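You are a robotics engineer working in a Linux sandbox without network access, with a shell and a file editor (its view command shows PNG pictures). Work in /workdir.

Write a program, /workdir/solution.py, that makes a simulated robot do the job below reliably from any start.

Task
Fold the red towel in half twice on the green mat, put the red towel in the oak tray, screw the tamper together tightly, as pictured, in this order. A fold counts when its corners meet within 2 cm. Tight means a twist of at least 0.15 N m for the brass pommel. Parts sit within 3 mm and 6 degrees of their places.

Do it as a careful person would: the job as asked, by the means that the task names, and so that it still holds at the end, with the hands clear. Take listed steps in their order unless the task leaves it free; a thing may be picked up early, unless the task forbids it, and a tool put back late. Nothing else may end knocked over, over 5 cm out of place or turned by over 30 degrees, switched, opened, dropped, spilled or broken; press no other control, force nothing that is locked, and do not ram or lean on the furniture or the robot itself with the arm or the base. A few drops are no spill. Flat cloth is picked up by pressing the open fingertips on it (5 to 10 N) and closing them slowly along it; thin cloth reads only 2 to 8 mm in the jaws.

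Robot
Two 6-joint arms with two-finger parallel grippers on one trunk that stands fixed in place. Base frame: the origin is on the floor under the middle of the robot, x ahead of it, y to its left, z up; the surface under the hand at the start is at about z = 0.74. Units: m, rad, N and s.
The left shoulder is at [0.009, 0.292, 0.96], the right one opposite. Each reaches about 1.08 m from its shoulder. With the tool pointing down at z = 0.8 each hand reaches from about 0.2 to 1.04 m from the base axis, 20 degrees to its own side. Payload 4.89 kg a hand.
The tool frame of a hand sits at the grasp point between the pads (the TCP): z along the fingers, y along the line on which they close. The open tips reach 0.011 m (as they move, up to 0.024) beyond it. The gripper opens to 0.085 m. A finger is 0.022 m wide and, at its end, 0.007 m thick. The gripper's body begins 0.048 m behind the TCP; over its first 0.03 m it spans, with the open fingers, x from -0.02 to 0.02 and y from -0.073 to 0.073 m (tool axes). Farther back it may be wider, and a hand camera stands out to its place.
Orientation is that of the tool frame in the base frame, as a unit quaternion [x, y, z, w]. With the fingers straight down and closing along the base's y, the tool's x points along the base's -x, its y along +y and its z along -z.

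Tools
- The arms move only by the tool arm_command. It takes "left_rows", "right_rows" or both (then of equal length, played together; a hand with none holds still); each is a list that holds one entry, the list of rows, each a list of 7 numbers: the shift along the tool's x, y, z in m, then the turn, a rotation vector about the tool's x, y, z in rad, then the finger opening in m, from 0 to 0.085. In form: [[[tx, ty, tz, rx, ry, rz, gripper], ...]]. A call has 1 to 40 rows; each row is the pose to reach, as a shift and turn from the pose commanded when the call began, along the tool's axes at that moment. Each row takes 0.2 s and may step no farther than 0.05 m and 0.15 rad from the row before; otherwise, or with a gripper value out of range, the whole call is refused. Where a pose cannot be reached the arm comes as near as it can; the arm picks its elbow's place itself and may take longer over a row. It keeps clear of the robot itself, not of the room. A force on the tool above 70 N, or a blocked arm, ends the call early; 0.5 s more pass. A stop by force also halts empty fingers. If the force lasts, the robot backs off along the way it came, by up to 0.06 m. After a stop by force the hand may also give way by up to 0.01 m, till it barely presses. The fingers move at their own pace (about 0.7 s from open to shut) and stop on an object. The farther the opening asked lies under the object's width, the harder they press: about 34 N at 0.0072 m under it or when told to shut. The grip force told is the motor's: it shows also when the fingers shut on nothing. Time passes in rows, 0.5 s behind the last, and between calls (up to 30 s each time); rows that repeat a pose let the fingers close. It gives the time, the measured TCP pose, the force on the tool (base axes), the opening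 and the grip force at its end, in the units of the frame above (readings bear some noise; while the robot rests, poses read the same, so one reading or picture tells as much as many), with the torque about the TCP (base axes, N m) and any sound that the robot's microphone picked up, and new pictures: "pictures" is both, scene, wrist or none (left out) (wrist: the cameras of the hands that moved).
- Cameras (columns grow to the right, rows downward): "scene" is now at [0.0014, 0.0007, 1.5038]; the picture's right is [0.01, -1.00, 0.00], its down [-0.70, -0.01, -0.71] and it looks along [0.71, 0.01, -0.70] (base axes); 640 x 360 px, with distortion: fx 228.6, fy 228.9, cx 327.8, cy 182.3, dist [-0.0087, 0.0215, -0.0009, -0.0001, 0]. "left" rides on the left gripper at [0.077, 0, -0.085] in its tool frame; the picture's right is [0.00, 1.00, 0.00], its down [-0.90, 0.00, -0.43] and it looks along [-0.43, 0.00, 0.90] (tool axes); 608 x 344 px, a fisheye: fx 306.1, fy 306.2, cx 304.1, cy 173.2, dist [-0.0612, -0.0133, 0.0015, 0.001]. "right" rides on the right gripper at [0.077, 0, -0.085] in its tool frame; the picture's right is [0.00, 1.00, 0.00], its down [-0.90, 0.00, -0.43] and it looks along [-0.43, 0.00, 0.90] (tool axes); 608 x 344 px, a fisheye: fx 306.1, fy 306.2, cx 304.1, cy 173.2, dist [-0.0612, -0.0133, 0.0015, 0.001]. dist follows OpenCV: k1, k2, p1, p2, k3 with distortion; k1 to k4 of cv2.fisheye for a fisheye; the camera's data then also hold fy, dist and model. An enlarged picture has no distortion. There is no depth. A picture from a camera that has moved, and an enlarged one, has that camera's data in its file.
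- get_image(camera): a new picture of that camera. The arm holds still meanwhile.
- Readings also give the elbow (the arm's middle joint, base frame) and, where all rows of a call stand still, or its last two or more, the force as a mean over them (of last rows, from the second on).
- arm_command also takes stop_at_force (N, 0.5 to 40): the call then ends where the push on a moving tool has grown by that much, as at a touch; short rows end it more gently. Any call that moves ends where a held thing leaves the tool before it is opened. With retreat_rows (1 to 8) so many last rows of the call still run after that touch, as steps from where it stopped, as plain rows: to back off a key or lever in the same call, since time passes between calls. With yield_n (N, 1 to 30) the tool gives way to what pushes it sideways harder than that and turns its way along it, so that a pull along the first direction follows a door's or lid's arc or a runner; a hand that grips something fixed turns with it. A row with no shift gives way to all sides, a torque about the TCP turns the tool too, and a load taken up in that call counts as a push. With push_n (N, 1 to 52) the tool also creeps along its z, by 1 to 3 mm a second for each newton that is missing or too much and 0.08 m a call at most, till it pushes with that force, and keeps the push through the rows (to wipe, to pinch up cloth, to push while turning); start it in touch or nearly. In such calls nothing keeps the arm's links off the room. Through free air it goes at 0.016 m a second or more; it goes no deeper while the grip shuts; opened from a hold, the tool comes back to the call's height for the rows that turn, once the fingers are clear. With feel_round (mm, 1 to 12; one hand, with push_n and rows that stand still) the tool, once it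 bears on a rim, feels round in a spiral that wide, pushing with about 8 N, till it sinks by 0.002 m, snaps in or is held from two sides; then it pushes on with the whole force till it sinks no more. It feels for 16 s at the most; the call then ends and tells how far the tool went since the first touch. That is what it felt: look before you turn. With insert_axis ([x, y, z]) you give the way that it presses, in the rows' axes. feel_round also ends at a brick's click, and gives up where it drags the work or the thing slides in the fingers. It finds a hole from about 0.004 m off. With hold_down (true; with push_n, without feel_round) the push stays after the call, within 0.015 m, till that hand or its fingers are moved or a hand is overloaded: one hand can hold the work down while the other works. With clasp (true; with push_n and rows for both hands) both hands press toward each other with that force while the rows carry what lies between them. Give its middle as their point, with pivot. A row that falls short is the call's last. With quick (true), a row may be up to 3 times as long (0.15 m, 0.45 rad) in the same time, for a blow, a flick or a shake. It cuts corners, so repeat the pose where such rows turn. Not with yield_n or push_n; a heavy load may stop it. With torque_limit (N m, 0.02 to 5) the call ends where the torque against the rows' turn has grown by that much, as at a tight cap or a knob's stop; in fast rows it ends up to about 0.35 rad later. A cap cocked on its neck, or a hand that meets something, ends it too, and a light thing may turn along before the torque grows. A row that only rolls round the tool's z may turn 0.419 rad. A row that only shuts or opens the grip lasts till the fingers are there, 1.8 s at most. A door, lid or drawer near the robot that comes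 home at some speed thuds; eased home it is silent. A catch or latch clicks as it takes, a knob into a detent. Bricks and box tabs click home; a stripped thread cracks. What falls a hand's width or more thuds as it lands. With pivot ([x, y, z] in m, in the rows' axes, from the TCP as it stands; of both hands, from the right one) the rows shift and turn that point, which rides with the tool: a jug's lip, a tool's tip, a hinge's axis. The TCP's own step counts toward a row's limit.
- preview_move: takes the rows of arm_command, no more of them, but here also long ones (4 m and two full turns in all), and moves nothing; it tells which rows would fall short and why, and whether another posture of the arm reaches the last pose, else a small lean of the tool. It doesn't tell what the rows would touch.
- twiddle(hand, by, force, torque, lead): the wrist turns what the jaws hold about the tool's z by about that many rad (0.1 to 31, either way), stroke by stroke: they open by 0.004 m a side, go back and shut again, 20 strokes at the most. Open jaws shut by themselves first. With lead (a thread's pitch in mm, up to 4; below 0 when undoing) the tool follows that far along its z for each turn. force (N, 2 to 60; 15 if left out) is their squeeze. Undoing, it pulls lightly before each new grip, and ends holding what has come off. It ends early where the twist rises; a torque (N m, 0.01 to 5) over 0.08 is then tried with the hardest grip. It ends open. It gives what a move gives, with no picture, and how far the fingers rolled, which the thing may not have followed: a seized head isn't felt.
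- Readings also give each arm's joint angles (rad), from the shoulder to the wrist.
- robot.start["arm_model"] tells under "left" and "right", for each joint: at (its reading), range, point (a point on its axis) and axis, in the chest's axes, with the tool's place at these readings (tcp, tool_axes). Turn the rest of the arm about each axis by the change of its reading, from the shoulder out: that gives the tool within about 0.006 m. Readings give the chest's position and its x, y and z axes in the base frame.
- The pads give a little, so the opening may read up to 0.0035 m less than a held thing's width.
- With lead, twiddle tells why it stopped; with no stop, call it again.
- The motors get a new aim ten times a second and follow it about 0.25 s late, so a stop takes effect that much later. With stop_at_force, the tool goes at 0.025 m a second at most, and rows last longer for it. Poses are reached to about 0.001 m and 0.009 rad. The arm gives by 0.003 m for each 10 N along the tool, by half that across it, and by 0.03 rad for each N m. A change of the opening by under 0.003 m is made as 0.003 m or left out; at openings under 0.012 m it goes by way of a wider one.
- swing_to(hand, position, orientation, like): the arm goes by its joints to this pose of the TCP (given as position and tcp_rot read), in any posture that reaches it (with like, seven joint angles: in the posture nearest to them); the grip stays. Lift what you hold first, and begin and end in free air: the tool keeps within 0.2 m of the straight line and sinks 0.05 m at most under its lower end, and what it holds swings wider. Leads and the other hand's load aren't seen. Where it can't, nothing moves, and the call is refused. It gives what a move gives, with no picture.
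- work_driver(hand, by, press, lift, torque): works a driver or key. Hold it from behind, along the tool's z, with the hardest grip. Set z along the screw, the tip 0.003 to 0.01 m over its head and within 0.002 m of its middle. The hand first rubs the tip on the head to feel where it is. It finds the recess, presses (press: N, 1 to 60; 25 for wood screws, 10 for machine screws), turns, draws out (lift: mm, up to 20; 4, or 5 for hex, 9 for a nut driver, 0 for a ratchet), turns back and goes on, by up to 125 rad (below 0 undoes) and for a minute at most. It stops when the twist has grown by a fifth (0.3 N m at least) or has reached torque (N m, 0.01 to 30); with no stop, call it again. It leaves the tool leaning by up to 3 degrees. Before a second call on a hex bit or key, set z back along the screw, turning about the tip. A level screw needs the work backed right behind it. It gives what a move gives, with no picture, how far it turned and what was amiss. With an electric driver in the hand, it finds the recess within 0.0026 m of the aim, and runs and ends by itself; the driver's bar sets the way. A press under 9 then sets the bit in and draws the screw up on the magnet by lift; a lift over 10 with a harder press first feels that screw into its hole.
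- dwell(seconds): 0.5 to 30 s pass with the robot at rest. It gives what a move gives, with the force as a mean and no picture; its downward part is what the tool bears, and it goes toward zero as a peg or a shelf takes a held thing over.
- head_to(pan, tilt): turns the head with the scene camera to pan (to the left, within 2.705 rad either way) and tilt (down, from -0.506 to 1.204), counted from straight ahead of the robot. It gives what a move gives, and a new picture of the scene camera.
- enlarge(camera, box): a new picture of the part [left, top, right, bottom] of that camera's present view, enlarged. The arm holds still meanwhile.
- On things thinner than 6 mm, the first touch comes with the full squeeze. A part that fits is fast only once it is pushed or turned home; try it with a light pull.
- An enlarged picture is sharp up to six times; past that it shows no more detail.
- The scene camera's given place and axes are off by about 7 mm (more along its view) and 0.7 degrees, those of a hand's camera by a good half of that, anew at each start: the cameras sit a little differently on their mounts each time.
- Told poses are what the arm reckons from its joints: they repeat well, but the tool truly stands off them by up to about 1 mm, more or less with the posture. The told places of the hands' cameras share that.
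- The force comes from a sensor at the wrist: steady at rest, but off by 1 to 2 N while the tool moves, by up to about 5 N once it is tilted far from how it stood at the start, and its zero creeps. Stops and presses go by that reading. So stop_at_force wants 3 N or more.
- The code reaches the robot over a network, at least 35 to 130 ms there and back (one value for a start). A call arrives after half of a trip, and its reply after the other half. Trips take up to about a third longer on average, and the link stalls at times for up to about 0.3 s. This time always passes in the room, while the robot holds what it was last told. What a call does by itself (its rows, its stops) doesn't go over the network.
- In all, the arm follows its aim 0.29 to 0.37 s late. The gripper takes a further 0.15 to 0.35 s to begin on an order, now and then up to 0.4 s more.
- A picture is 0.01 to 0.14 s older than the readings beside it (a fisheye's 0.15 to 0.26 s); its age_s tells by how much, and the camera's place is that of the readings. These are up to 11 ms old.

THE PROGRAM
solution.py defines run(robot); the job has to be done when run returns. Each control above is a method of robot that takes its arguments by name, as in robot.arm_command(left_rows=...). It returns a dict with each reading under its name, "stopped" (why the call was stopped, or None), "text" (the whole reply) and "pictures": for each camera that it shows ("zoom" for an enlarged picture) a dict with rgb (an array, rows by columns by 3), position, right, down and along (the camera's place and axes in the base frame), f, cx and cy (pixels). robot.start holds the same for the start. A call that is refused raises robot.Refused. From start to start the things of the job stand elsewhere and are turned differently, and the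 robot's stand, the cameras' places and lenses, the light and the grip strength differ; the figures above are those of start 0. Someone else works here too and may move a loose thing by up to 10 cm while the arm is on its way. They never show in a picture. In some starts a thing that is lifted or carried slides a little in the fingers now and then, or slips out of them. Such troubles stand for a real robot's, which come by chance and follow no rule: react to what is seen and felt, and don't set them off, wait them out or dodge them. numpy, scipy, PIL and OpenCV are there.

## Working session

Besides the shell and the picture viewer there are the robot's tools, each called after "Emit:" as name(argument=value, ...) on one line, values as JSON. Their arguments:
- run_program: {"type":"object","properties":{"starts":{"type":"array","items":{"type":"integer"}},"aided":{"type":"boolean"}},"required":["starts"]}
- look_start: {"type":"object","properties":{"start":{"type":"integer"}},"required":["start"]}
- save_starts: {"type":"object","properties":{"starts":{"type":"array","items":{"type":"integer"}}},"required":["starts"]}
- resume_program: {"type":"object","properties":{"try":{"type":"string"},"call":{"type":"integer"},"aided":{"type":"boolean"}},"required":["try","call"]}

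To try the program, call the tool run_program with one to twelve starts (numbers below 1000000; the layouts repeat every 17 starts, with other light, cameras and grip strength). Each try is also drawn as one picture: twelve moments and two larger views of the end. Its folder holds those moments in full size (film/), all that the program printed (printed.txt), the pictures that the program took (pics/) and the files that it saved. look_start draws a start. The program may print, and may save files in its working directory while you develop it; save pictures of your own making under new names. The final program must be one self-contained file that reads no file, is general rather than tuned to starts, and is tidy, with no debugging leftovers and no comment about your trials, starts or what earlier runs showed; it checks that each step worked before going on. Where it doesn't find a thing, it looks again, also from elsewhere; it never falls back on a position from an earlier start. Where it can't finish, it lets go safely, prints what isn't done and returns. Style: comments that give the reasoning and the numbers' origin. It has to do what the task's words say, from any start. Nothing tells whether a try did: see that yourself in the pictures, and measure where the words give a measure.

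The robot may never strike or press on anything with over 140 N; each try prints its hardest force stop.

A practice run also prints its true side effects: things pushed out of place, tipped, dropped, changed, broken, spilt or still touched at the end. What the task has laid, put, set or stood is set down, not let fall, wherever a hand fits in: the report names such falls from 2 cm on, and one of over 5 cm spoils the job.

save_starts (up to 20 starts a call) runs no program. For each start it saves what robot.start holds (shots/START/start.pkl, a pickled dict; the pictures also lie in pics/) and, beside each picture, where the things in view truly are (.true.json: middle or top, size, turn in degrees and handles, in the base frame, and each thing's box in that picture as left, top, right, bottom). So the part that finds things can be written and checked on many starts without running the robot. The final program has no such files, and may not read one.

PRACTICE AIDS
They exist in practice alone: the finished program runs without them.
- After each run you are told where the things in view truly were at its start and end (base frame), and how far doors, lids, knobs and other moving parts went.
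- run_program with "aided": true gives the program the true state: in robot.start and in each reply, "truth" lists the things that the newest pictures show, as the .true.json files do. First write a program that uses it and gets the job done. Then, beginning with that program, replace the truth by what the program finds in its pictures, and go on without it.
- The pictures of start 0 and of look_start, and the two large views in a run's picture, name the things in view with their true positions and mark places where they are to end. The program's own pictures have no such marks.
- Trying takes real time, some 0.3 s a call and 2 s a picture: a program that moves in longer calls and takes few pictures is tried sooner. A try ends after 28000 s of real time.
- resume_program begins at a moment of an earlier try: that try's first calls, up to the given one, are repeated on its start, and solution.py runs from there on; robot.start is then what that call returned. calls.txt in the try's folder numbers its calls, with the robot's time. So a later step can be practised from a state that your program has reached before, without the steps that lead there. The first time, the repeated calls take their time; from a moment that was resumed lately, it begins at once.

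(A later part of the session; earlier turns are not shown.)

```bash
cd /workdir/dev; cat a_head.py dbg.py b_motion.py c_cam.py d_cell.py
```

```text
import contextlib
import copy
import functools
import itertools

import cv2
import numpy as np
from scipy import ndimage, optimize, stats
from scipy.spatial.transform import Rotation as Rot

HANDS = ("left", "right")
SIDE = {"left": 1.0, "right": -1.0}          # sign of y on each hand's own side
OTHER = {"left": "right", "right": "left"}
UP = np.array([0.0, 0.0, 1.0])


class Trouble(Exception):
    """A step cannot be finished; the text says why."""


class Mishap(Trouble):
    """An attempt went wrong in a way that a fresh attempt can mend."""


def unit(v):
    v = np.asarray(v, float)
    return v / (np.linalg.norm(v) + 1e-12)


def wrap(angle, period=2 * np.pi):
    return (angle + period / 2) % period - period / 2


def heading(v):
    return float(np.arctan2(v[1], v[0]))


def bearing(angle):
    return np.array([np.cos(angle), np.sin(angle)])


def at(xy, z):
    return np.array([xy[0], xy[1], z], float)


def down(yaw=0.0, nod=0.0):
    """Fingers down. At yaw 0 they close along the base's y and the camera is on the robot's
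    side. nod swings the fingers away from the camera about their closing line, so both
    fingertips stay equally high."""
    return Rot.from_rotvec([0, 0, yaw]) * Rot.from_quat([0, 1, 0, 0]) * Rot.from_rotvec([0, -nod, 0])


import time as _time, pickle as _pickle
_T0=_time.time()
def LOG(*a):
    with open('log.txt','a') as f:
        f.write(' '.join(str(np.round(x,3).tolist()) if isinstance(x,(np.ndarray,float,np.floating)) else str(x) for x in a)+'\n')
_N=[0]
def SAVE(name,im):
    _N[0]+=1
    cv2.imwrite(f'd{_N[0]:03d}_{name}.jpg',im[...,::-1] if im.ndim==3 else im,[cv2.IMWRITE_JPEG_QUALITY,90])
_TRUTH={}
def TRUE(reply,name):
    for t in reply.get('truth',[]): _TRUTH[t['name']]=t
    return _TRUTH.get(name)
def TW(a,tag):
    t=TRUE(a.reply,'red towel'); C=t and np.array(t['own_corners'])
    d=[] if not t else np.round([1000*np.linalg.norm(C[i]-C[j]) for i,j in ((0,3),(1,2),(0,1),(2,3),(0,2),(1,3))]).astype(int).tolist()
    LOG(f"[{a.reply['clock']:.0f}s]",tag,*( (str(np.round(C*1000).astype(int).tolist()).replace(' ',''),t['lies_open'],str(d).replace(' ','')) if t else ()),'w',*[float(round(a.width(h)*1000,1)) for h in HANDS], 'STOP '+str(a.reply['stopped'])[:100] if a.reply['stopped'] else '')
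    if 'short' in a.reply['text'] or 'out of reach' in a.reply['text']: LOG('    TEXT',[l[:200] for l in a.reply['text'].split('\n') if 'short' in l or 'reach' in l])
    return C
def KEEP(cell,top):
    C=TW(cell.arms,'look'); SAVE('top',top.rgb)
    cv2.imwrite(f'k{_N[0]:03d}.png',top.rgb[...,::-1])
    with open(f'k{_N[0]:03d}.txt','w') as f: f.write(repr(dict(C=None if C is None else C.tolist(),mat=[cell.mat.centre.tolist(),cell.mat.half.tolist(),float(cell.mat.yaw)])))
    top.n=_N[0]
def AID(cell,tips):
    C=np.array(_TRUTH['red towel']['own_corners'])
    for t in tips: t.corner=float(np.linalg.norm(C[:,:2]-t.xy,axis=1).min()<0.012)
def MARK(top,tips,pinches):
    im=top.rgb.copy(); P=lambda xy: tuple(int(round(v)) for v in top.plan.to_cell(xy))
    cv2.drawContours(im,cv2.findContours(top.mask.astype(np.uint8),0,1)[0],-1,(255,255,0),1)
    for t in tips: cv2.circle(im,P(t.xy),int(3+5*max(t.corner,0)),(0,255,255),1)
    for p in pinches:
        cv2.line(im,P(p.edge),P(p.edge+p.inward*p.depth),(0,0,255),2)
    if 'red towel' in _TRUTH:
        for i,c in enumerate(_TRUTH['red towel']['own_corners']): cv2.putText(im,str(i),tuple(np.array(P(np.array(c)))+[-4,4]),0,0.45,(0,0,0),1)
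    cv2.imwrite(f'd{top.n:03d}_top.jpg',im[...,::-1])
# ---------------------------------------------------------------------------- motion

class ArmModel:
    """Kinematics from robot.start["arm_model"], to pick poses that the arm can reach."""

    def __init__(self, model, chest):
        self.used = [i for i, a in enumerate(model["axis"]) if np.linalg.norm(a) > 0.5]
        self.home = np.array(model["at"])[self.used]
        self.limits = np.array(model["range"])[self.used]
        self.points = np.array(model["point"])[self.used] + chest
        self.axes = np.array([unit(model["axis"][i]) for i in self.used])
        self.tcp = np.array(model["tcp"]) + chest
        self.tool = Rot.from_matrix(np.array(model["tool_axes"]).T).as_matrix()

    def forward(self, q):
        turn, shift, points, axes = np.eye(3), np.zeros(3), [], []
        for own, point, axis in zip(Rot.from_rotvec(self.axes * (q - self.home)[:, None]).as_matrix(),
                                    self.points, self.axes):
            points.append(turn @ point + shift)
            axes.append(turn @ axis)
            shift = shift + turn @ (point - own @ point)
            turn = turn @ own
        return turn @ self.tcp + shift, turn @ self.tool, np.array(points), np.array(axes)

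    def reaches(self, position, rot, bend=0.3):
        """True if the pose is reached in the start's posture with the elbow bent by `bend`."""
        q, goal = self.home.copy(), rot.as_matrix()
        for _ in range(30):
            tcp, tool, points, axes = self.forward(q)
            error = np.r_[position - tcp, 0.3 * Rot.from_matrix(goal @ tool.T).as_rotvec()]
            if np.linalg.norm(error) < 5e-4:
                return q[2] > bend and abs(q[4]) > 0.35 and abs(q[5]) < self.limits[5, 1] - 0.1
            jac = np.vstack([np.cross(axes, tcp - points).T, 0.3 * axes.T])
            step = np.linalg.solve(jac.T @ jac + 1e-4 * np.eye(6), jac.T @ error)
            q = np.clip(q + step * min(1.0, 0.5 / np.abs(step).max()), *self.limits.T)
        return False


class Arms:
    """Moves both hands to poses in the base frame and keeps track of what was commanded."""

    def __init__(self, robot):
        self.robot, self.reply = robot, robot.start
        chest = np.array(self.reply["chest position"])
        self.model = {h: ArmModel(self.reply["arm_model"][h], chest) for h in HANDS}
        self.pos = {h: self.measured(h)[0] for h in HANDS}
        self.rot = {h: self.measured(h)[1] for h in HANDS}
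        self.gap = {h: min(0.085, self.width(h)) for h in HANDS}

    def measured(self, hand):
        return np.array(self.reply[hand + "_position"]), Rot.from_quat(self.reply[hand + "_tcp_rot"])

    def width(self, hand):
        return self.reply[hand + "_width"]

    def force(self, hand):
        return np.array(self.reply.get(hand + "_mean force", self.reply[hand + "_wrist_force"]))

    def take_reply(self, reply):
        """After a stop or a press the commanded pose is no longer the last row: where the
        reading differs by more than the arm's accuracy (1 mm, 0.009 rad), go by the reading."""
        self.reply = reply
        for hand in HANDS:
            pos, rot = self.measured(hand)
            if np.linalg.norm(pos - self.pos[hand]) > 0.0015:
                self.pos[hand] = pos
            if (rot.inv() * self.rot[hand]).magnitude() > 0.012:
                self.rot[hand] = rot
        return reply

    def rows(self, paths):
        return {h + "_rows": [[np.r_[self.rot[h].inv().apply(p - self.pos[h]), (self.rot[h].inv() * r).as_rotvec(), g].tolist()
                               for p, r, g in path]] for h, path in paths.items()}

    def play(self, paths, **options):
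        """paths: for each hand equally many (position, rotation, opening), one a row."""
        for first in range(0, len(next(iter(paths.values()))), 40):
            part = {h: path[first:first + 40] for h, path in paths.items()}
            reply = self.robot.arm_command(**self.rows(part), **options)
            for hand, path in part.items():
                self.pos[hand], self.rot[hand], self.gap[hand] = path[-1]
            if self.take_reply(reply)["stopped"]:
                break
        return self.reply

    def paths(self, waypoints, step=0.045):
        """Straight lines through waypoints, each {hand: (position, rotation, opening)}; None
        keeps a value. The hands arrive together. Rows may step 0.05 m and 0.15 rad at most."""
        hands = {h for w in waypoints for h in w}
        now = {h: (self.pos[h], self.rot[h], self.gap[h]) for h in hands}
        paths = {h: [] for h in hands}
        for waypoint in waypoints:
            goal = {h: tuple(old if new is None else new for new, old in
                             zip(waypoint.get(h, (None,) * 3), now[h])) for h in hands}
            shift = {h: np.asarray(goal[h][0], float) - now[h][0] for h in hands}
            turn = {h: (now[h][1].inv() * goal[h][1]).as_rotvec() for h in hands}
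            count = max(1, *(int(np.ceil(max(np.linalg.norm(shift[h]) / step, np.linalg.norm(turn[h]) / 0.145)))
                             for h in hands))
            for h in hands:
                paths[h] += [(now[h][0] + shift[h] * k, now[h][1] * Rot.from_rotvec(turn[h] * k), goal[h][2])
                             for k in np.arange(1, count + 1) / count]
                now[h] = paths[h][-1]
        return paths

    def follow(self, *waypoints, step=0.045, settle=0, **options):
        return self.play({h: p + p[-1:] * settle for h, p in self.paths(waypoints, step).items()}, **options)

    def free(self, *waypoints):
        """Asks the robot whether it can go this way without meeting itself or falling short."""
        paths = {h: p[::-1][::1 + len(p) // 41][::-1] for h, p in self.paths(waypoints).items()}
        text = self.robot.preview_move(**self.rows(paths))["text"]
        if "fall short" in text: LOG('   preview:', text[:150])
        return "fall short" not in text

    def way(self, goal):
        """How the hands get to their poses: together, or one after the other if they would meet."""
        singly = [{h: pose} for h, pose in goal.items()]
        return next((way for way in ([goal], singly, singly[::-1]) if self.free(*way)), None)

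    def arrive(self, goal, **options):
        """If the hands are in each other's way, they first draw back to their own sides."""
        way = self.way(goal)
        if not way:
            self.follow({h: (at(self.pos[h], max(self.pos[h][2], 0.92)), None, None) for h in HANDS})
            self.follow({h: self.pose(h, [0.65, SIDE[h] * 0.33, 1.0], -SIDE[h] * 0.8) for h in HANDS})
            way = self.way(goal)
        if not way:
            raise Mishap("the hands could not get there")
        return self.follow(*way, **options)

    def go(self, hand, position=None, rot=None, gap=None, **options):
        return self.follow({hand: (position, rot, gap)}, **options)

    def leaning(self, hand, position, yaw=0.0, least=0.0):
        """The most upright rotation that reaches there: leaning the fingers away from the
        shoulder brings the wrist nearer to it."""
        away = unit(np.asarray(position)[:2] - self.model[hand].points[0][:2])
        for lean in np.arange(least, 1.5, 0.08):
            rot = Rot.from_rotvec(lean * np.array([away[1], -away[0], 0])) * down(yaw)
            if self.model[hand].reaches(position, rot, 0.4):
                break
        return rot

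    def pose(self, hand, position, yaw=0.0, gap=None):
        position = np.asarray(position, float)
        return position, self.leaning(hand, position, yaw), gap


# ---------------------------------------------------------------------------- cameras

class View:
    """A picture with its camera: maps between base-frame points and pixels."""

    def __init__(self, picture):
        self.rgb = picture["rgb"]
        self.origin = np.array(picture["position"], float)
        self.axes = np.array([picture["right"], picture["down"], picture["along"]], float)
        self.focal = np.array([picture["f"], picture.get("fy", picture["f"])])
        self.centre = np.array([picture["cx"], picture["cy"]])
        self.dist = np.array(picture.get("dist", np.zeros(5)), float)
        self.fisheye = picture.get("model") == "fisheye"

    def remounted(self, tool, error):
        """The same picture from a camera shifted and turned by `error`, given in the tool's axes."""
        view = copy.copy(self)
        view.origin = self.origin + tool.apply(error[:3])
        view.axes = Rot.from_rotvec(tool.apply(error[3:])).apply(self.axes)
        return view

    def pixels(self, points):
        x, y, z = np.moveaxis((np.asarray(points, float) - self.origin) @ self.axes.T, -1, 0)
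        k = self.dist
        if self.fisheye:
            r = np.hypot(x, y) + 1e-12
            t = np.arctan2(r, z)
            s = t * (1 + k[0] * t ** 2 + k[1] * t ** 4 + k[2] * t ** 6 + k[3] * t ** 8) / r
            u, v = x * s, y * s
        else:
            x, y = x / np.maximum(z, 1e-3), y / np.maximum(z, 1e-3)
            r2 = x * x + y * y
            s = 1 + k[0] * r2 + k[1] * r2 ** 2 + k[4] * r2 ** 3
            u = x * s + 2 * k[2] * x * y + k[3] * (r2 + 2 * x * x)
            v = y * s + k[2] * (r2 + 2 * y * y) + 2 * k[3] * x * y
        return np.stack([u, v], -1) * self.focal + self.centre

    def rays(self, pixels):
        flat = ((np.asarray(pixels, float).reshape(-1, 1, 2) - self.centre) / self.focal)
        undo = cv2.fisheye.undistortPoints if self.fisheye else cv2.undistortPoints
        flat = undo(flat, np.eye(3), self.dist).reshape(-1, 2)
        rays = np.c_[flat, np.ones(len(flat))] @ self.axes
        return (rays / np.linalg.norm(rays, axis=1)[:, None]).reshape(np.shape(pixels)[:-1] + (3,))

    def on_level(self, pixels, z):
        rays = self.rays(pixels)
        return self.origin + rays * ((z - self.origin[2]) / rays[..., 2:])

    def sample(self, points, image=None):
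        uv = self.pixels(points).astype(np.float32)
        return cv2.remap(self.rgb if image is None else image, uv[..., 0], uv[..., 1], cv2.INTER_LINEAR)


class Plan:
    """A grid on a level plane, as seen from above: rows run toward the robot, columns to its right."""

    def __init__(self, centre, half, z, res=0.001):
        self.corner, self.res, self.z = np.asarray(centre[:2]) + half, res, z
        rows, cols = np.meshgrid(*(np.arange(int(2 * h / res) + 1) for h in half), indexing="ij")
        self.xy = self.corner - np.stack([rows, cols], -1) * res
        self.points = np.concatenate([self.xy, np.full(rows.shape + (1,), z)], -1)

    def to_xy(self, col_row):
        return self.corner - np.asarray(col_row, float)[..., ::-1] * self.res

    def to_cell(self, xy):
        return ((self.corner - np.asarray(xy)[..., :2]) / self.res)[..., ::-1]




# ---------------------------------------------------------------------------- the work place

TABLE = 0.74            # height of the table, from the task
MAT = TABLE + 0.002     # the mat is a thin sheet on it


def chroma(rgb, blur=0.7):
    """ln(R/G) and ln(B/G): they depend little on shade, and a colour cast only shifts them."""
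    logs = np.log(cv2.GaussianBlur(rgb.astype(np.float32), (0, 0), blur) + 3)
    return logs[..., 0] - logs[..., 1], logs[..., 2] - logs[..., 1]


def is_green(rgb):
    """The mat's green exceeds its red and blue by 14 % or more; white things stay under 5 %."""
    return np.maximum(*chroma(rgb, 1.0)) < -0.07


def disk(radius):
    return cv2.getStructuringElement(cv2.MORPH_ELLIPSE, (2 * radius + 1,) * 2)


def morph(mask, operation, radius):
    return cv2.morphologyEx(mask.astype(np.uint8), operation, disk(radius)) > 0


def largest(mask):
    labels, count = ndimage.label(mask)
    return labels == 1 + np.bincount(labels.ravel())[1:].argmax() if count else mask


class Rectangle:
    """A level rectangle; `half` holds its half sides along `yaw` (within 45 degrees of x) and across."""

    def __init__(self, centre, half, yaw):
        self.centre, self.half, self.yaw = np.array(centre, float), np.array(half, float), yaw
        self.axes = np.array([bearing(yaw), bearing(yaw + np.pi / 2)])

    @classmethod
    def around(cls, points):
        centre, size, degrees = cv2.minAreaRect(np.asarray(points, np.float32) * 1000)
        yaw = wrap(np.radians(degrees), np.pi / 2)
        swapped = round((np.radians(degrees) - yaw) / (np.pi / 2)) % 2
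        return cls(np.array(centre) / 1000, np.array(size[::-1] if swapped else size) / 2000, yaw)

    def point(self, along, across):
        return self.centre + np.stack(np.broadcast_arrays(along, across), -1) @ self.axes

    def local(self, xy):
        return (np.asarray(xy)[..., :2] - self.centre) @ self.axes.T

    def depth(self, xy):
        """How far inside the rim these points are."""
        return (self.half - np.abs(self.local(xy))).min(-1)


class Cell:
    """The robot at its table: knows the mat, and where the hand cameras truly sit."""

    def __init__(self, robot):
        self.robot, self.arms = robot, Arms(robot)
        self.mount = {h: np.zeros(6) for h in HANDS}
        self.mat = self.front = None

    def view(self, hand, picture=None):
        picture = picture or self.robot.get_image(camera=hand)["pictures"][hand]
        return View(picture).remounted(self.arms.measured(hand)[1], self.mount[hand])

    def spot_mat(self):
        """Roughly, with the head; if need be with the hands drawn aside and the head turned."""
        plan = Plan([0.8, 0.0], np.array([0.5, 0.8]), MAT, 0.004)
        picture = self.robot.start["pictures"]["scene"]
        for pan in (0.0, 0.4, -0.4, None):
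            green = largest(morph(is_green(View(picture).sample(plan.points)), cv2.MORPH_OPEN, 2))
            if green.sum() * plan.res ** 2 > 0.04:      # at least half a towel's area
                return Rectangle.around(plan.xy[green])
            if pan is None:
                raise Trouble("the green mat is not to be seen")
            self.arms.follow({h: self.arms.pose(h, [0.5, SIDE[h] * 0.45, TABLE + 0.3]) for h in HANDS})
            picture = self.robot.head_to(pan=pan, tilt=0.78)["pictures"]["scene"]

    def survey(self):
        """The hand cameras are some 4 mm and 0.4 degrees off their told mounts. The mat's rim
        must come out the same from every pose, which gives both the mounts and the mat."""
        arms, mat, shots = self.arms, self.spot_mat(), []
        for along, across, height, yaw in ((0.03, 0.17, 0.25, 3.0), (-0.04, 0.15, 0.22, 1.5), (-0.05, 0.17, 0.30, 0)):
            reply = arms.follow({h: arms.pose(h, at(mat.point(along, SIDE[h] * across), MAT + height),
                                              -SIDE[h] * yaw, 0.085) for h in HANDS}, settle=2, pictures="wrist")
            shots += [(h, View(reply["pictures"][h]), arms.measured(h)[1]) for h in HANDS]
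        self.mat, self.mount = fit_mat_and_mounts(mat, shots)
        self.front = table_front(self.mat, [view.remounted(tool, self.mount[h]) for h, view, tool in shots[-2:]])
        LOG('mat', self.mat.centre, self.mat.half * 2, self.mat.yaw, 'front', self.front, 'true', TRUE(self.robot.start, 'green mat'))
        LOG('mount', *[self.mount[h] * 1000 for h in HANDS])


def rim_pixels(view, mat, reach):
    """Pixels on the mat's rim, sought within `reach` of where `mat` has it, with the rim's side."""
    steps, found = np.arange(-reach, reach, 0.0005), []
    for axis in (0, 1):
        for sign in (-1, 1):
            normal = sign * mat.axes[axis]
            starts = mat.centre + normal * mat.half[axis] + np.outer(
                np.linspace(-0.93, 0.93, 40) * mat.half[1 - axis], mat.axes[1 - axis])
            points = np.concatenate([starts[:, None] + steps[:, None] * normal,
                                     np.full((40, len(steps), 1), MAT)], -1)
            for line, rgb in zip(points, view.sample(points)):
                green = is_green(rgb[None])[0]
                rise = ndimage.gaussian_filter1d(rgb[:, 0].astype(float), 2, order=1)
                k = 12 + rise[12:-12].argmax()
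                # Green inside and a far brighter, neutral table outside: not the towel or a finger.
                if green[k - 12:k - 8].all() and rgb[k + 10].min() > 1.25 * rgb[k - 10].max():
                    weight = np.maximum(rise[k - 6:k + 7] - 0.3 * rise[k], 0) + 1e-9
                    found.append(np.r_[view.pixels(np.average(line[k - 6:k + 7], 0, weight)), axis, sign])
    return np.array(found).reshape(-1, 4)


def fit_mat_and_mounts(mat, shots):
    spread = np.tile([0.004] * 3 + [0.007] * 3, 2)
    x = np.r_[np.zeros(12), mat.centre, mat.half, mat.yaw]

    def unpack(x):
        return Rectangle(x[12:14], x[14:16], x[16]), dict(zip(HANDS, x[:12].reshape(2, 6)))

    def misfit(x, rims):
        mat, mount = unpack(x)
        errors = [x[:12] / spread]
        for (hand, view, tool), rim in zip(shots, rims):
            if len(rim):
                local = mat.local(view.remounted(tool, mount[hand]).on_level(rim[:, :2], MAT))
                axis = rim[:, 2].astype(int)
                errors.append((local[np.arange(len(rim)), axis] * rim[:, 3] - mat.half[axis]) / 0.001)
        return np.concatenate(errors)

    for reach in (0.05, 0.012):
        mat, mount = unpack(x)
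        rims = [rim_pixels(view.remounted(tool, mount[hand]), mat, reach) for hand, view, tool in shots]
        if sum(map(len, rims)) < 100:
            raise Trouble("the hand cameras do not show the mat's rim")
        x = optimize.least_squares(misfit, x, args=(rims,), loss="soft_l1", x_scale=0.001).x
    LOG('rim', [len(r) for r in rims], np.percentile(np.abs(misfit(x, rims)[12:]), [50, 90, 99]))
    return unpack(x)


def table_front(mat, views):
    """The table's front edge, in the mat's `along`: where the white before the mat ends."""
    along = -mat.half[0] - np.arange(0.008, 0.15, 0.001)
    xy = mat.point(along[:, None], np.linspace(-1.2, 1.2, 25) * mat.half[1])
    points = np.concatenate([xy, np.full(xy.shape[:2] + (1,), TABLE)], -1)
    white = np.max([view.sample(points).min(-1) for view in views], 0)
    return along[np.percentile(np.argmax(white < 0.6 * np.median(white[0]), 0), 75).astype(int)]
```

```bash
cd /workdir/dev; cat e_look.py f_cloth.py
```

```text
# ---------------------------------------------------------------------------- seeing the towel

LONG, SHORT = 0.357, 0.247      # the towel's sides, measured on the mat
NEAR, FAR = -1, 1


def mat_tint(rgb):
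    green = is_green(rgb)
    return [np.median(c[green]) if green.any() else -0.2 for c in chroma(rgb)]


def tints(rgb, reference=None):
    """Chroma less the mat's own. The towel's red then reads (1.1, 0.05), its cream stripes and the
    white table about (0.3, 0.15), the oak (0.57, -0.26)."""
    return np.array(chroma(rgb)) - np.reshape(mat_tint(rgb if reference is None else reference), (2, 1, 1))


class Tip:
    """A place on the towel's outline; `corner` (0 to 1) is how much it looks like one of its own corners."""

    def __init__(self, xy, inward, corner=0.0):
        self.xy, self.inward, self.corner = xy, inward, corner


class Top:
    """The towel as one picture shows it, redrawn from straight above at 1 mm a cell."""

    def __init__(self, view, mat, across=0.0):
        self.mat, self.plan = mat, Plan(mat.point(0, across), mat.half + [0.08, 0.14], MAT + 0.002)
        self.rgb = view.sample(self.plan.points)
        red, blue = tints(self.rgb)
        self.cream = np.clip(1 - (red - 0.3) / 0.7, 0, 1)
        on_mat, cloth = mat.depth(self.plan.xy) > 0.003, red > 0.2
        body = largest(morph(morph((red > 0.7) & (blue > -0.15), cv2.MORPH_OPEN, 1), cv2.MORPH_CLOSE, 9))   # bridges the stripes
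        hems = cloth & on_mat & morph(body, cv2.MORPH_DILATE, 12)                                       # stripes along the outline
        self.mask = ndimage.binary_fill_holes(largest(morph(hems | (body & (cloth | ~on_mat)), cv2.MORPH_OPEN, 2)))
        self.share = self.mask.sum() * self.plan.res ** 2 / (LONG * SHORT)      # of the open towel's area
        self.shows_towel = self.share > 0.04

    def cells(self, image, xy):
        col_row = self.plan.to_cell(xy)
        return ndimage.map_coordinates(image.astype(np.float32), [col_row[..., 1], col_row[..., 0]], order=1)

    def outline(self):
        """Points 1 mm apart, counterclockwise."""
        if not self.shows_towel:
            raise Mishap("the towel is not where it was")
        contours = cv2.findContours(self.mask.astype(np.uint8), cv2.RETR_EXTERNAL, cv2.CHAIN_APPROX_NONE)[0]
        xy = ndimage.gaussian_filter1d(self.plan.to_xy(contours[0][:, 0]), 1.5, axis=0, mode="wrap")
        arc = np.r_[0, np.cumsum(np.linalg.norm(np.diff(xy, axis=0), axis=1))]
        return np.stack([np.interp(np.arange(0, arc[-1], 0.001), arc, c) for c in xy.T], -1)

    def weave(self):
        """The stripes' direction at each cell as exp(4i * angle), times their contrast."""
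        smooth = cv2.GaussianBlur(self.cream, (0, 0), 1.5)
        slope = -cv2.Sobel(smooth, cv2.CV_32F, 0, 1) - 1j * cv2.Sobel(smooth, cv2.CV_32F, 1, 0)
        return slope ** 4 / (np.abs(slope) ** 2 + 1e-9) * morph(self.mask, cv2.MORPH_ERODE, 4)

    def along_weave(self, xy, way):
        """How well the stripes at these points run along and across `way`: about 0.6 on smooth cloth if they do."""
        weave = self.cells(self.weave.real, xy) + 1j * self.cells(self.weave.imag, xy)
        return (weave * np.exp(-4j * heading(way))).real.sum() / (np.abs(weave).sum() + 1e-6)

    def hem_between(self, p, q):
        """0 to 1: whether a band of cloth lies beside the line pq with its stripes along that line."""
        along = unit(q - p)
        line = p + np.arange(0, np.linalg.norm(q - p), 0.002)[:, None, None] * along
        bands = [line + side * np.arange(0.006, 0.045, 0.002)[:, None] * [-along[1], along[0]] for side in (-1, 1)]
        return np.clip(max(self.along_weave(band, along) * self.cells(self.mask, band).mean() for band in bands) / 0.5, 0, 1)

    def tips(self):
        """Where the outline turns outward by 40 degrees or more within 15 mm either way."""
        xy = self.outline
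        ahead, behind = np.roll(xy, -15, 0) - xy, np.roll(xy, 15, 0) - xy
        turn = wrap(np.arctan2(*ahead.T[::-1]) - np.arctan2(*-behind.T[::-1]))
        peaks = np.flatnonzero((turn == ndimage.maximum_filter1d(turn, 31, mode="wrap")) & (turn > 0.7))
        return [self.tip(np.roll(xy, -k, 0)) for k in peaks]

    def tip(self, outline):
        """The tip at the outline's first point. A corner has two hems at a right angle, both along the stripes."""
        hems = np.array([unit(outline[k * 30] - outline[k * 5]) for k in (1, -1)])
        patch = outline[0] + np.stack(np.meshgrid(*[np.arange(0, 0.04, 0.002)] * 2), -1) @ hems
        fit = np.mean([self.along_weave(patch, hem) for hem in hems]) - 0.5 * abs(hems[0] @ hems[1])
        return Tip(outline[0], unit(outline[20] + outline[-20] - 2 * outline[0]), np.clip(fit / 0.4 + 0.3, 0, 1))

    def edge_near(self, xy):
        """The nearest tip, else the nearest outline, or None. A raised tip is seen up to 3 cm off."""
        for points in ([tip.xy for tip in self.tips()], self.outline):
            nearest = min(points, key=lambda point: np.linalg.norm(point - xy), default=np.inf)
            if np.linalg.norm(nearest - xy) < 0.032:
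                return nearest
        return None


class Sheet:
    """A four-cornered silhouette. Corners are keyed by (NEAR or FAR, hand), and lie where straight lines
    through the outline, 3 to 10 cm from the corner, meet; `blunt` is how far the cloth stays short of them."""

    def __init__(self, top):
        self.top, self.box, self.corners, self.blunt = top, Rectangle.around(top.outline), {}, {}
        on_mat = top.mat.depth(top.outline) > 0.006     # on the white table a cream hem does not show
        for key in itertools.product((NEAR, FAR), HANDS):
            signs = np.array([key[0], SIDE[key[1]]])
            inside, lines = self.box.half - self.box.local(top.outline) * signs, []
            for axis in (0, 1):
                near = (np.abs(inside[:, 1 - axis] - 0.065) < 0.035) & (inside[:, axis] < 0.04)
                hem = inside[near & on_mat if (near & on_mat).sum() > 30 else near]
                lines.append(np.polyfit(hem[:, 1 - axis], hem[:, axis], 1) if len(hem) > 20 else np.zeros(2))
            slopes = np.clip([line[0] for line in lines], -0.5, 0.5)
            meet = np.linalg.solve([[1, -slopes[0]], [-slopes[1], 1]], [line[1] for line in lines])
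            self.corners[key] = self.box.point(*((self.box.half - meet) * signs))
            self.blunt[key] = np.linalg.norm(top.outline - self.corners[key], axis=1).min()
        self.depths = np.array([np.linalg.norm(self.corners[FAR, h] - self.corners[NEAR, h]) for h in HANDS])
        self.widths = np.array([np.linalg.norm(self.corners[end, "left"] - self.corners[end, "right"]) for end in (NEAR, FAR)])
        LOG('  sheet', round(top.share, 3), 'box', (self.box.half * 2000).astype(int), round(self.box.yaw, 2), 'd', (self.depths * 1000).astype(int), 'w', (self.widths * 1000).astype(int), *[x for k in self.corners for x in ((self.corners[k] * 1000).astype(int), int(self.blunt[k] * 1000))])

    def measures(self, depth, width, within):
        return max(*np.abs(self.depths - depth), *np.abs(self.widths - width)) < within

    def tip(self, end, hand):
        return Tip(self.corners[end, hand], -unit(np.array([end, SIDE[hand]]) @ self.box.axes), 1.0)


def look_down(cell, along=-0.06, across=0.0):
    """From 0.33 m a hand's camera sees a mat's area short of the fingertips; the other hand stands aside."""
    arms, mat = cell.arms, cell.mat
    hand = "left" if across >= 0 else "right"
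    other = OTHER[hand]
    arms.arrive({hand: arms.pose(hand, at(mat.point(along, across + SIDE[hand] * 0.02), MAT + 0.33), 0, 0.085),
                 other: arms.pose(other, at(mat.point(-0.06, SIDE[other] * 0.3), MAT + 0.22), 0, 0.04)}, settle=1)
    top = Top(cell.view(hand), mat, across)
    KEEP(cell, top)
    return top


# ---------------------------------------------------------------------------- seeing the tray

TRAY = np.array([0.114, 0.086])     # half its outer sides, measured in pictures; its walls are 6 mm thick
TRAY_FLOOR, TRAY_RIM = TABLE + 0.006, TABLE + 0.028


def fit_tray(view, near, reach):
    """The tray's rim within `reach` of that place, or None: oak along its inside and none along its outside.
    That holds with the towel or a finger before part of it, and not for the wooden floor."""
    plan = Plan(near, reach + np.array([0.15, 0.15]), TRAY_RIM, 0.002)
    red, blue = tints(view.sample(plan.points), view.rgb)
    oak = ((red > 0.38) & (blue < -0.08)).astype(np.float32)
    offsets, fits = Plan(np.zeros(2), np.array([0.16, 0.16]), 0, plan.res).xy, []
    for yaw in np.arange(-0.6, 0.6, 0.015):
        depth = Rectangle((0, 0), TRAY, yaw).depth(offsets)
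        bands = np.clip(depth / plan.res, -1, 1) * (np.abs(depth) < 0.01)
        score = cv2.filter2D(oak, -1, (bands / bands.clip(0).sum()).astype(np.float32), borderType=cv2.BORDER_CONSTANT)
        score[np.abs(plan.xy - near).max(-1) > reach] = 0
        fits.append((score.max(), yaw, plan.xy.reshape(-1, 2)[score.argmax()]))
    score, yaw, centre = max(fits, key=lambda fit: fit[0])
    LOG('  tray', score, centre, np.degrees(yaw), 'true', _TRUTH.get('towel tray', {}).get('top'), _TRUTH.get('towel tray', {}).get('yaw')); SAVE('tray', view.rgb)
    return Rectangle(centre, TRAY, yaw) if score > 0.5 else None


def find_tray(cell):
    """Looks over the table to the left of the mat, and last straight down on what it has found."""
    arms, places = cell.arms, [cell.mat.point(*place) for place in ((0, 0.33), (0.1, 0.42), (-0.05, 0.45), (0, 0.15))]
    for place in places:
        for _ in range(2):
            arms.arrive({"left": arms.pose("left", at(place - [0.03, 0], MAT + 0.27), 0, 0.085)}, settle=1)
            tray = fit_tray(cell.view("left"), place, 0.14)
            if tray is None:
                break
            if np.linalg.norm(tray.centre - place) < 0.06:
                return tray
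            place = tray.centre
    raise Trouble("the oak tray is not to be seen")


# ---------------------------------------------------------------------------- handling cloth

TIP = 0.024     # the shut fingertips lie this far beyond the TCP


def fingertips(arms, hand):
    return arms.pos[hand] + arms.rot[hand].apply([0, 0, TIP])


def span(arms):
    return np.linalg.norm(fingertips(arms, "left") - fingertips(arms, "right"))


def tip_pose(arms, hand, point, yaw, gap=None, lean=0.0):
    """The pose that puts the fingertips at this point."""
    rot = arms.leaning(hand, np.asarray(point) + TIP * UP, yaw, lean)
    return point - rot.apply([0, 0, TIP]), rot, gap


def finger_reach(gap):
    """How far the tips lie beyond the TCP: 0.011 m open, 0.024 m shut, on an arc in between."""
    return TIP - 0.013 * (gap / 0.085) ** 2.3


class Pinch:
    """How a hand takes an edge of cloth: one finger `depth` inside it and one just beyond it,
    closing along `inward`, with the camera turned toward `away` as far as that allows."""

    pins = 1    # the inner finger stays put while the jaws shut

    def __init__(self, cell, hand, tip, away, depth=0.034, least_nod=0.0):
        self.hand, self.edge, self.depth, self.floor, self.cost = hand, tip.xy, depth, MAT, np.inf
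        choices = []
        for skew, flip, nod in itertools.product(np.arange(-1.2, 1.21, 0.2), (0, np.pi), np.arange(least_nod, 0.7, 0.07)):
            yaw = -SIDE[hand] * 0.8 + wrap(heading(tip.inward) + np.pi / 2 + skew + flip + SIDE[hand] * 0.8)
            clear_of_cards = cell.mat.local(tip.xy - 0.12 * bearing(yaw))[0] < cell.mat.half[0] + 0.025
            if abs(yaw + SIDE[hand] * 0.8) < 2.5 and clear_of_cards:
                choices.append((2 * abs(skew) + 2 * nod + 0.3 * (1 + bearing(yaw) @ away) ** 2, yaw, nod, skew))
        for cost, self.yaw, self.nod, skew in sorted(choices):
            self.inward = bearing(heading(tip.inward) + skew)
            if all(cell.arms.model[hand].reaches(*self.pose(lift)[:2], bend) for lift, bend in ((0, 0.3), (0.09, 0.15))):
                self.cost = cost
                break

    def over(self, xy, lift, gap, rot):
        """A nodding finger, 0.022 m wide, touches with one edge; that edge goes to the spot."""
        return at(xy, self.floor + 0.002 + lift) - rot.apply([min(0.009, 0.05 * self.nod), 0, finger_reach(gap)]), rot, gap

    def pose(self, lift=0.0):
        gap = self.depth + 0.008
        return self.over(self.edge + self.inward * (self.depth - gap / 2), lift, gap, down(self.yaw, self.nod))


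class Ridge(Pinch):
    """Both fingers on the cloth, shutting evenly on a ridge that rises at the tip."""

    pins = 0

    def pose(self, lift=0.0):
        return self.over(self.edge, lift, self.depth, down(self.yaw, self.nod))


def holds(arms, hand, least=0.0006):
    """One layer reads 1.5 mm in the jaws, a hem that is barely caught 1 mm, empty jaws under 0.4 mm."""
    return arms.gap[hand] == 0 and arms.width(hand) > least


def gather(arms, pinches):
    """Presses the open tips on with 7 N and shuts them slowly. The hand moves along as they shut, so
    that the inner finger pins the cloth and the outer one gathers the edge against it."""
    arms.follow({p.hand: p.pose(0.002) for p in pinches}, settle=1)
    paths = {}
    for p in pinches:
        gap = arms.gap[p.hand]
        steps = np.linspace(gap, 0.014, 5)[1:]
        asked = np.r_[[gap] * 4, steps, 0, 0, 0]
        reached = np.r_[[gap] * 5, steps, 0.007, 0.003]     # the fingers lag by a row
        paths[p.hand] = [(arms.pos[p.hand] + at(p.pins * p.inward * (gap - r) / 2, 0), arms.rot[p.hand], g)
                         for g, r in zip(asked, reached)]
    arms.play(paths, push_n=7)
    arms.follow({p.hand: (arms.pos[p.hand] + 0.015 * UP, None, 0) for p in pinches}, settle=1)
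    TW(arms, 'pinched')


def catch(arms, pinches, least=0.00135):
    """Tells whether all these hands got hold. A miss, or a hem barely caught, is tried again a little deeper."""
    empty = list(pinches)
    for _ in range(4):
        gather(arms, empty)
        empty = [p for p in empty if not holds(arms, p.hand, least)]
        if not empty:
            break
        for p in empty:
            p.depth += 0.004
        arms.follow({p.hand: p.pose(0.025) for p in empty}, settle=2)
    return not empty


def hover(cell, pinches):
    """Brings the hands over their spots and looks again from there, since the towel may have been moved."""
    if not all(np.isfinite(p.cost) for p in pinches):
        raise Mishap("the towel lies out of reach")
    reply = cell.arms.arrive({p.hand: p.pose(0.09) for p in pinches}, settle=2, pictures="wrist")
    return [Top(cell.view(p.hand, reply["pictures"].get(p.hand)), cell.mat) for p in pinches]


def carry(arms, *waypoints, **options):
    """Moves hands that hold cloth, and checks that they still do."""
    reply = arms.follow(*waypoints, **options)
    if not all(holds(arms, h) for h in waypoints[0]):
        TW(arms, 'SLIP')
        raise Mishap("the towel slipped out of the fingers")
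    if reply["stopped"] and "stop_at_force" not in options:
        TW(arms, 'STOPPED')
        raise Mishap("a hand was stopped while it carried the towel")
    return reply


def let_go(arms, hands):
    arms.follow({h: (None, None, 0.025) for h in hands}, settle=1)
    arms.follow({h: (arms.pos[h] + 0.07 * UP, None, None) for h in hands})


def iron(arms, pinches):
    """Lays curled corners flat: the inner finger pins the cloth, and the outer one, tilted 3 mm clear
    of it, sweeps outward over the corner as the jaws open."""
    def pose(p, gap, lift):
        tilt = Rot.from_rotvec(0.003 / (gap + 0.007) * np.array([-p.inward[1], p.inward[0], 0]))
        return p.over(p.edge + p.inward * (0.058 - gap / 2), 0.001 + lift, gap, tilt * down(p.yaw, p.nod))

    asked = np.r_[[0.013] * 4, np.arange(0.02, 0.07, 0.007), 0.069, 0.069]
    arms.arrive({p.hand: pose(p, asked[0], 0.05) for p in pinches})
    arms.follow({p.hand: pose(p, asked[0], 0.002) for p in pinches}, settle=1)
    arms.play({p.hand: [pose(p, reached, 0.002)[:2] + (gap,) for gap, reached in zip(asked, np.r_[asked[0], asked])]
               for p in pinches}, push_n=5)
    arms.follow({p.hand: (arms.pos[p.hand] + 0.04 * UP, None, None) for p in pinches})
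    TW(arms, 'ironed')
```

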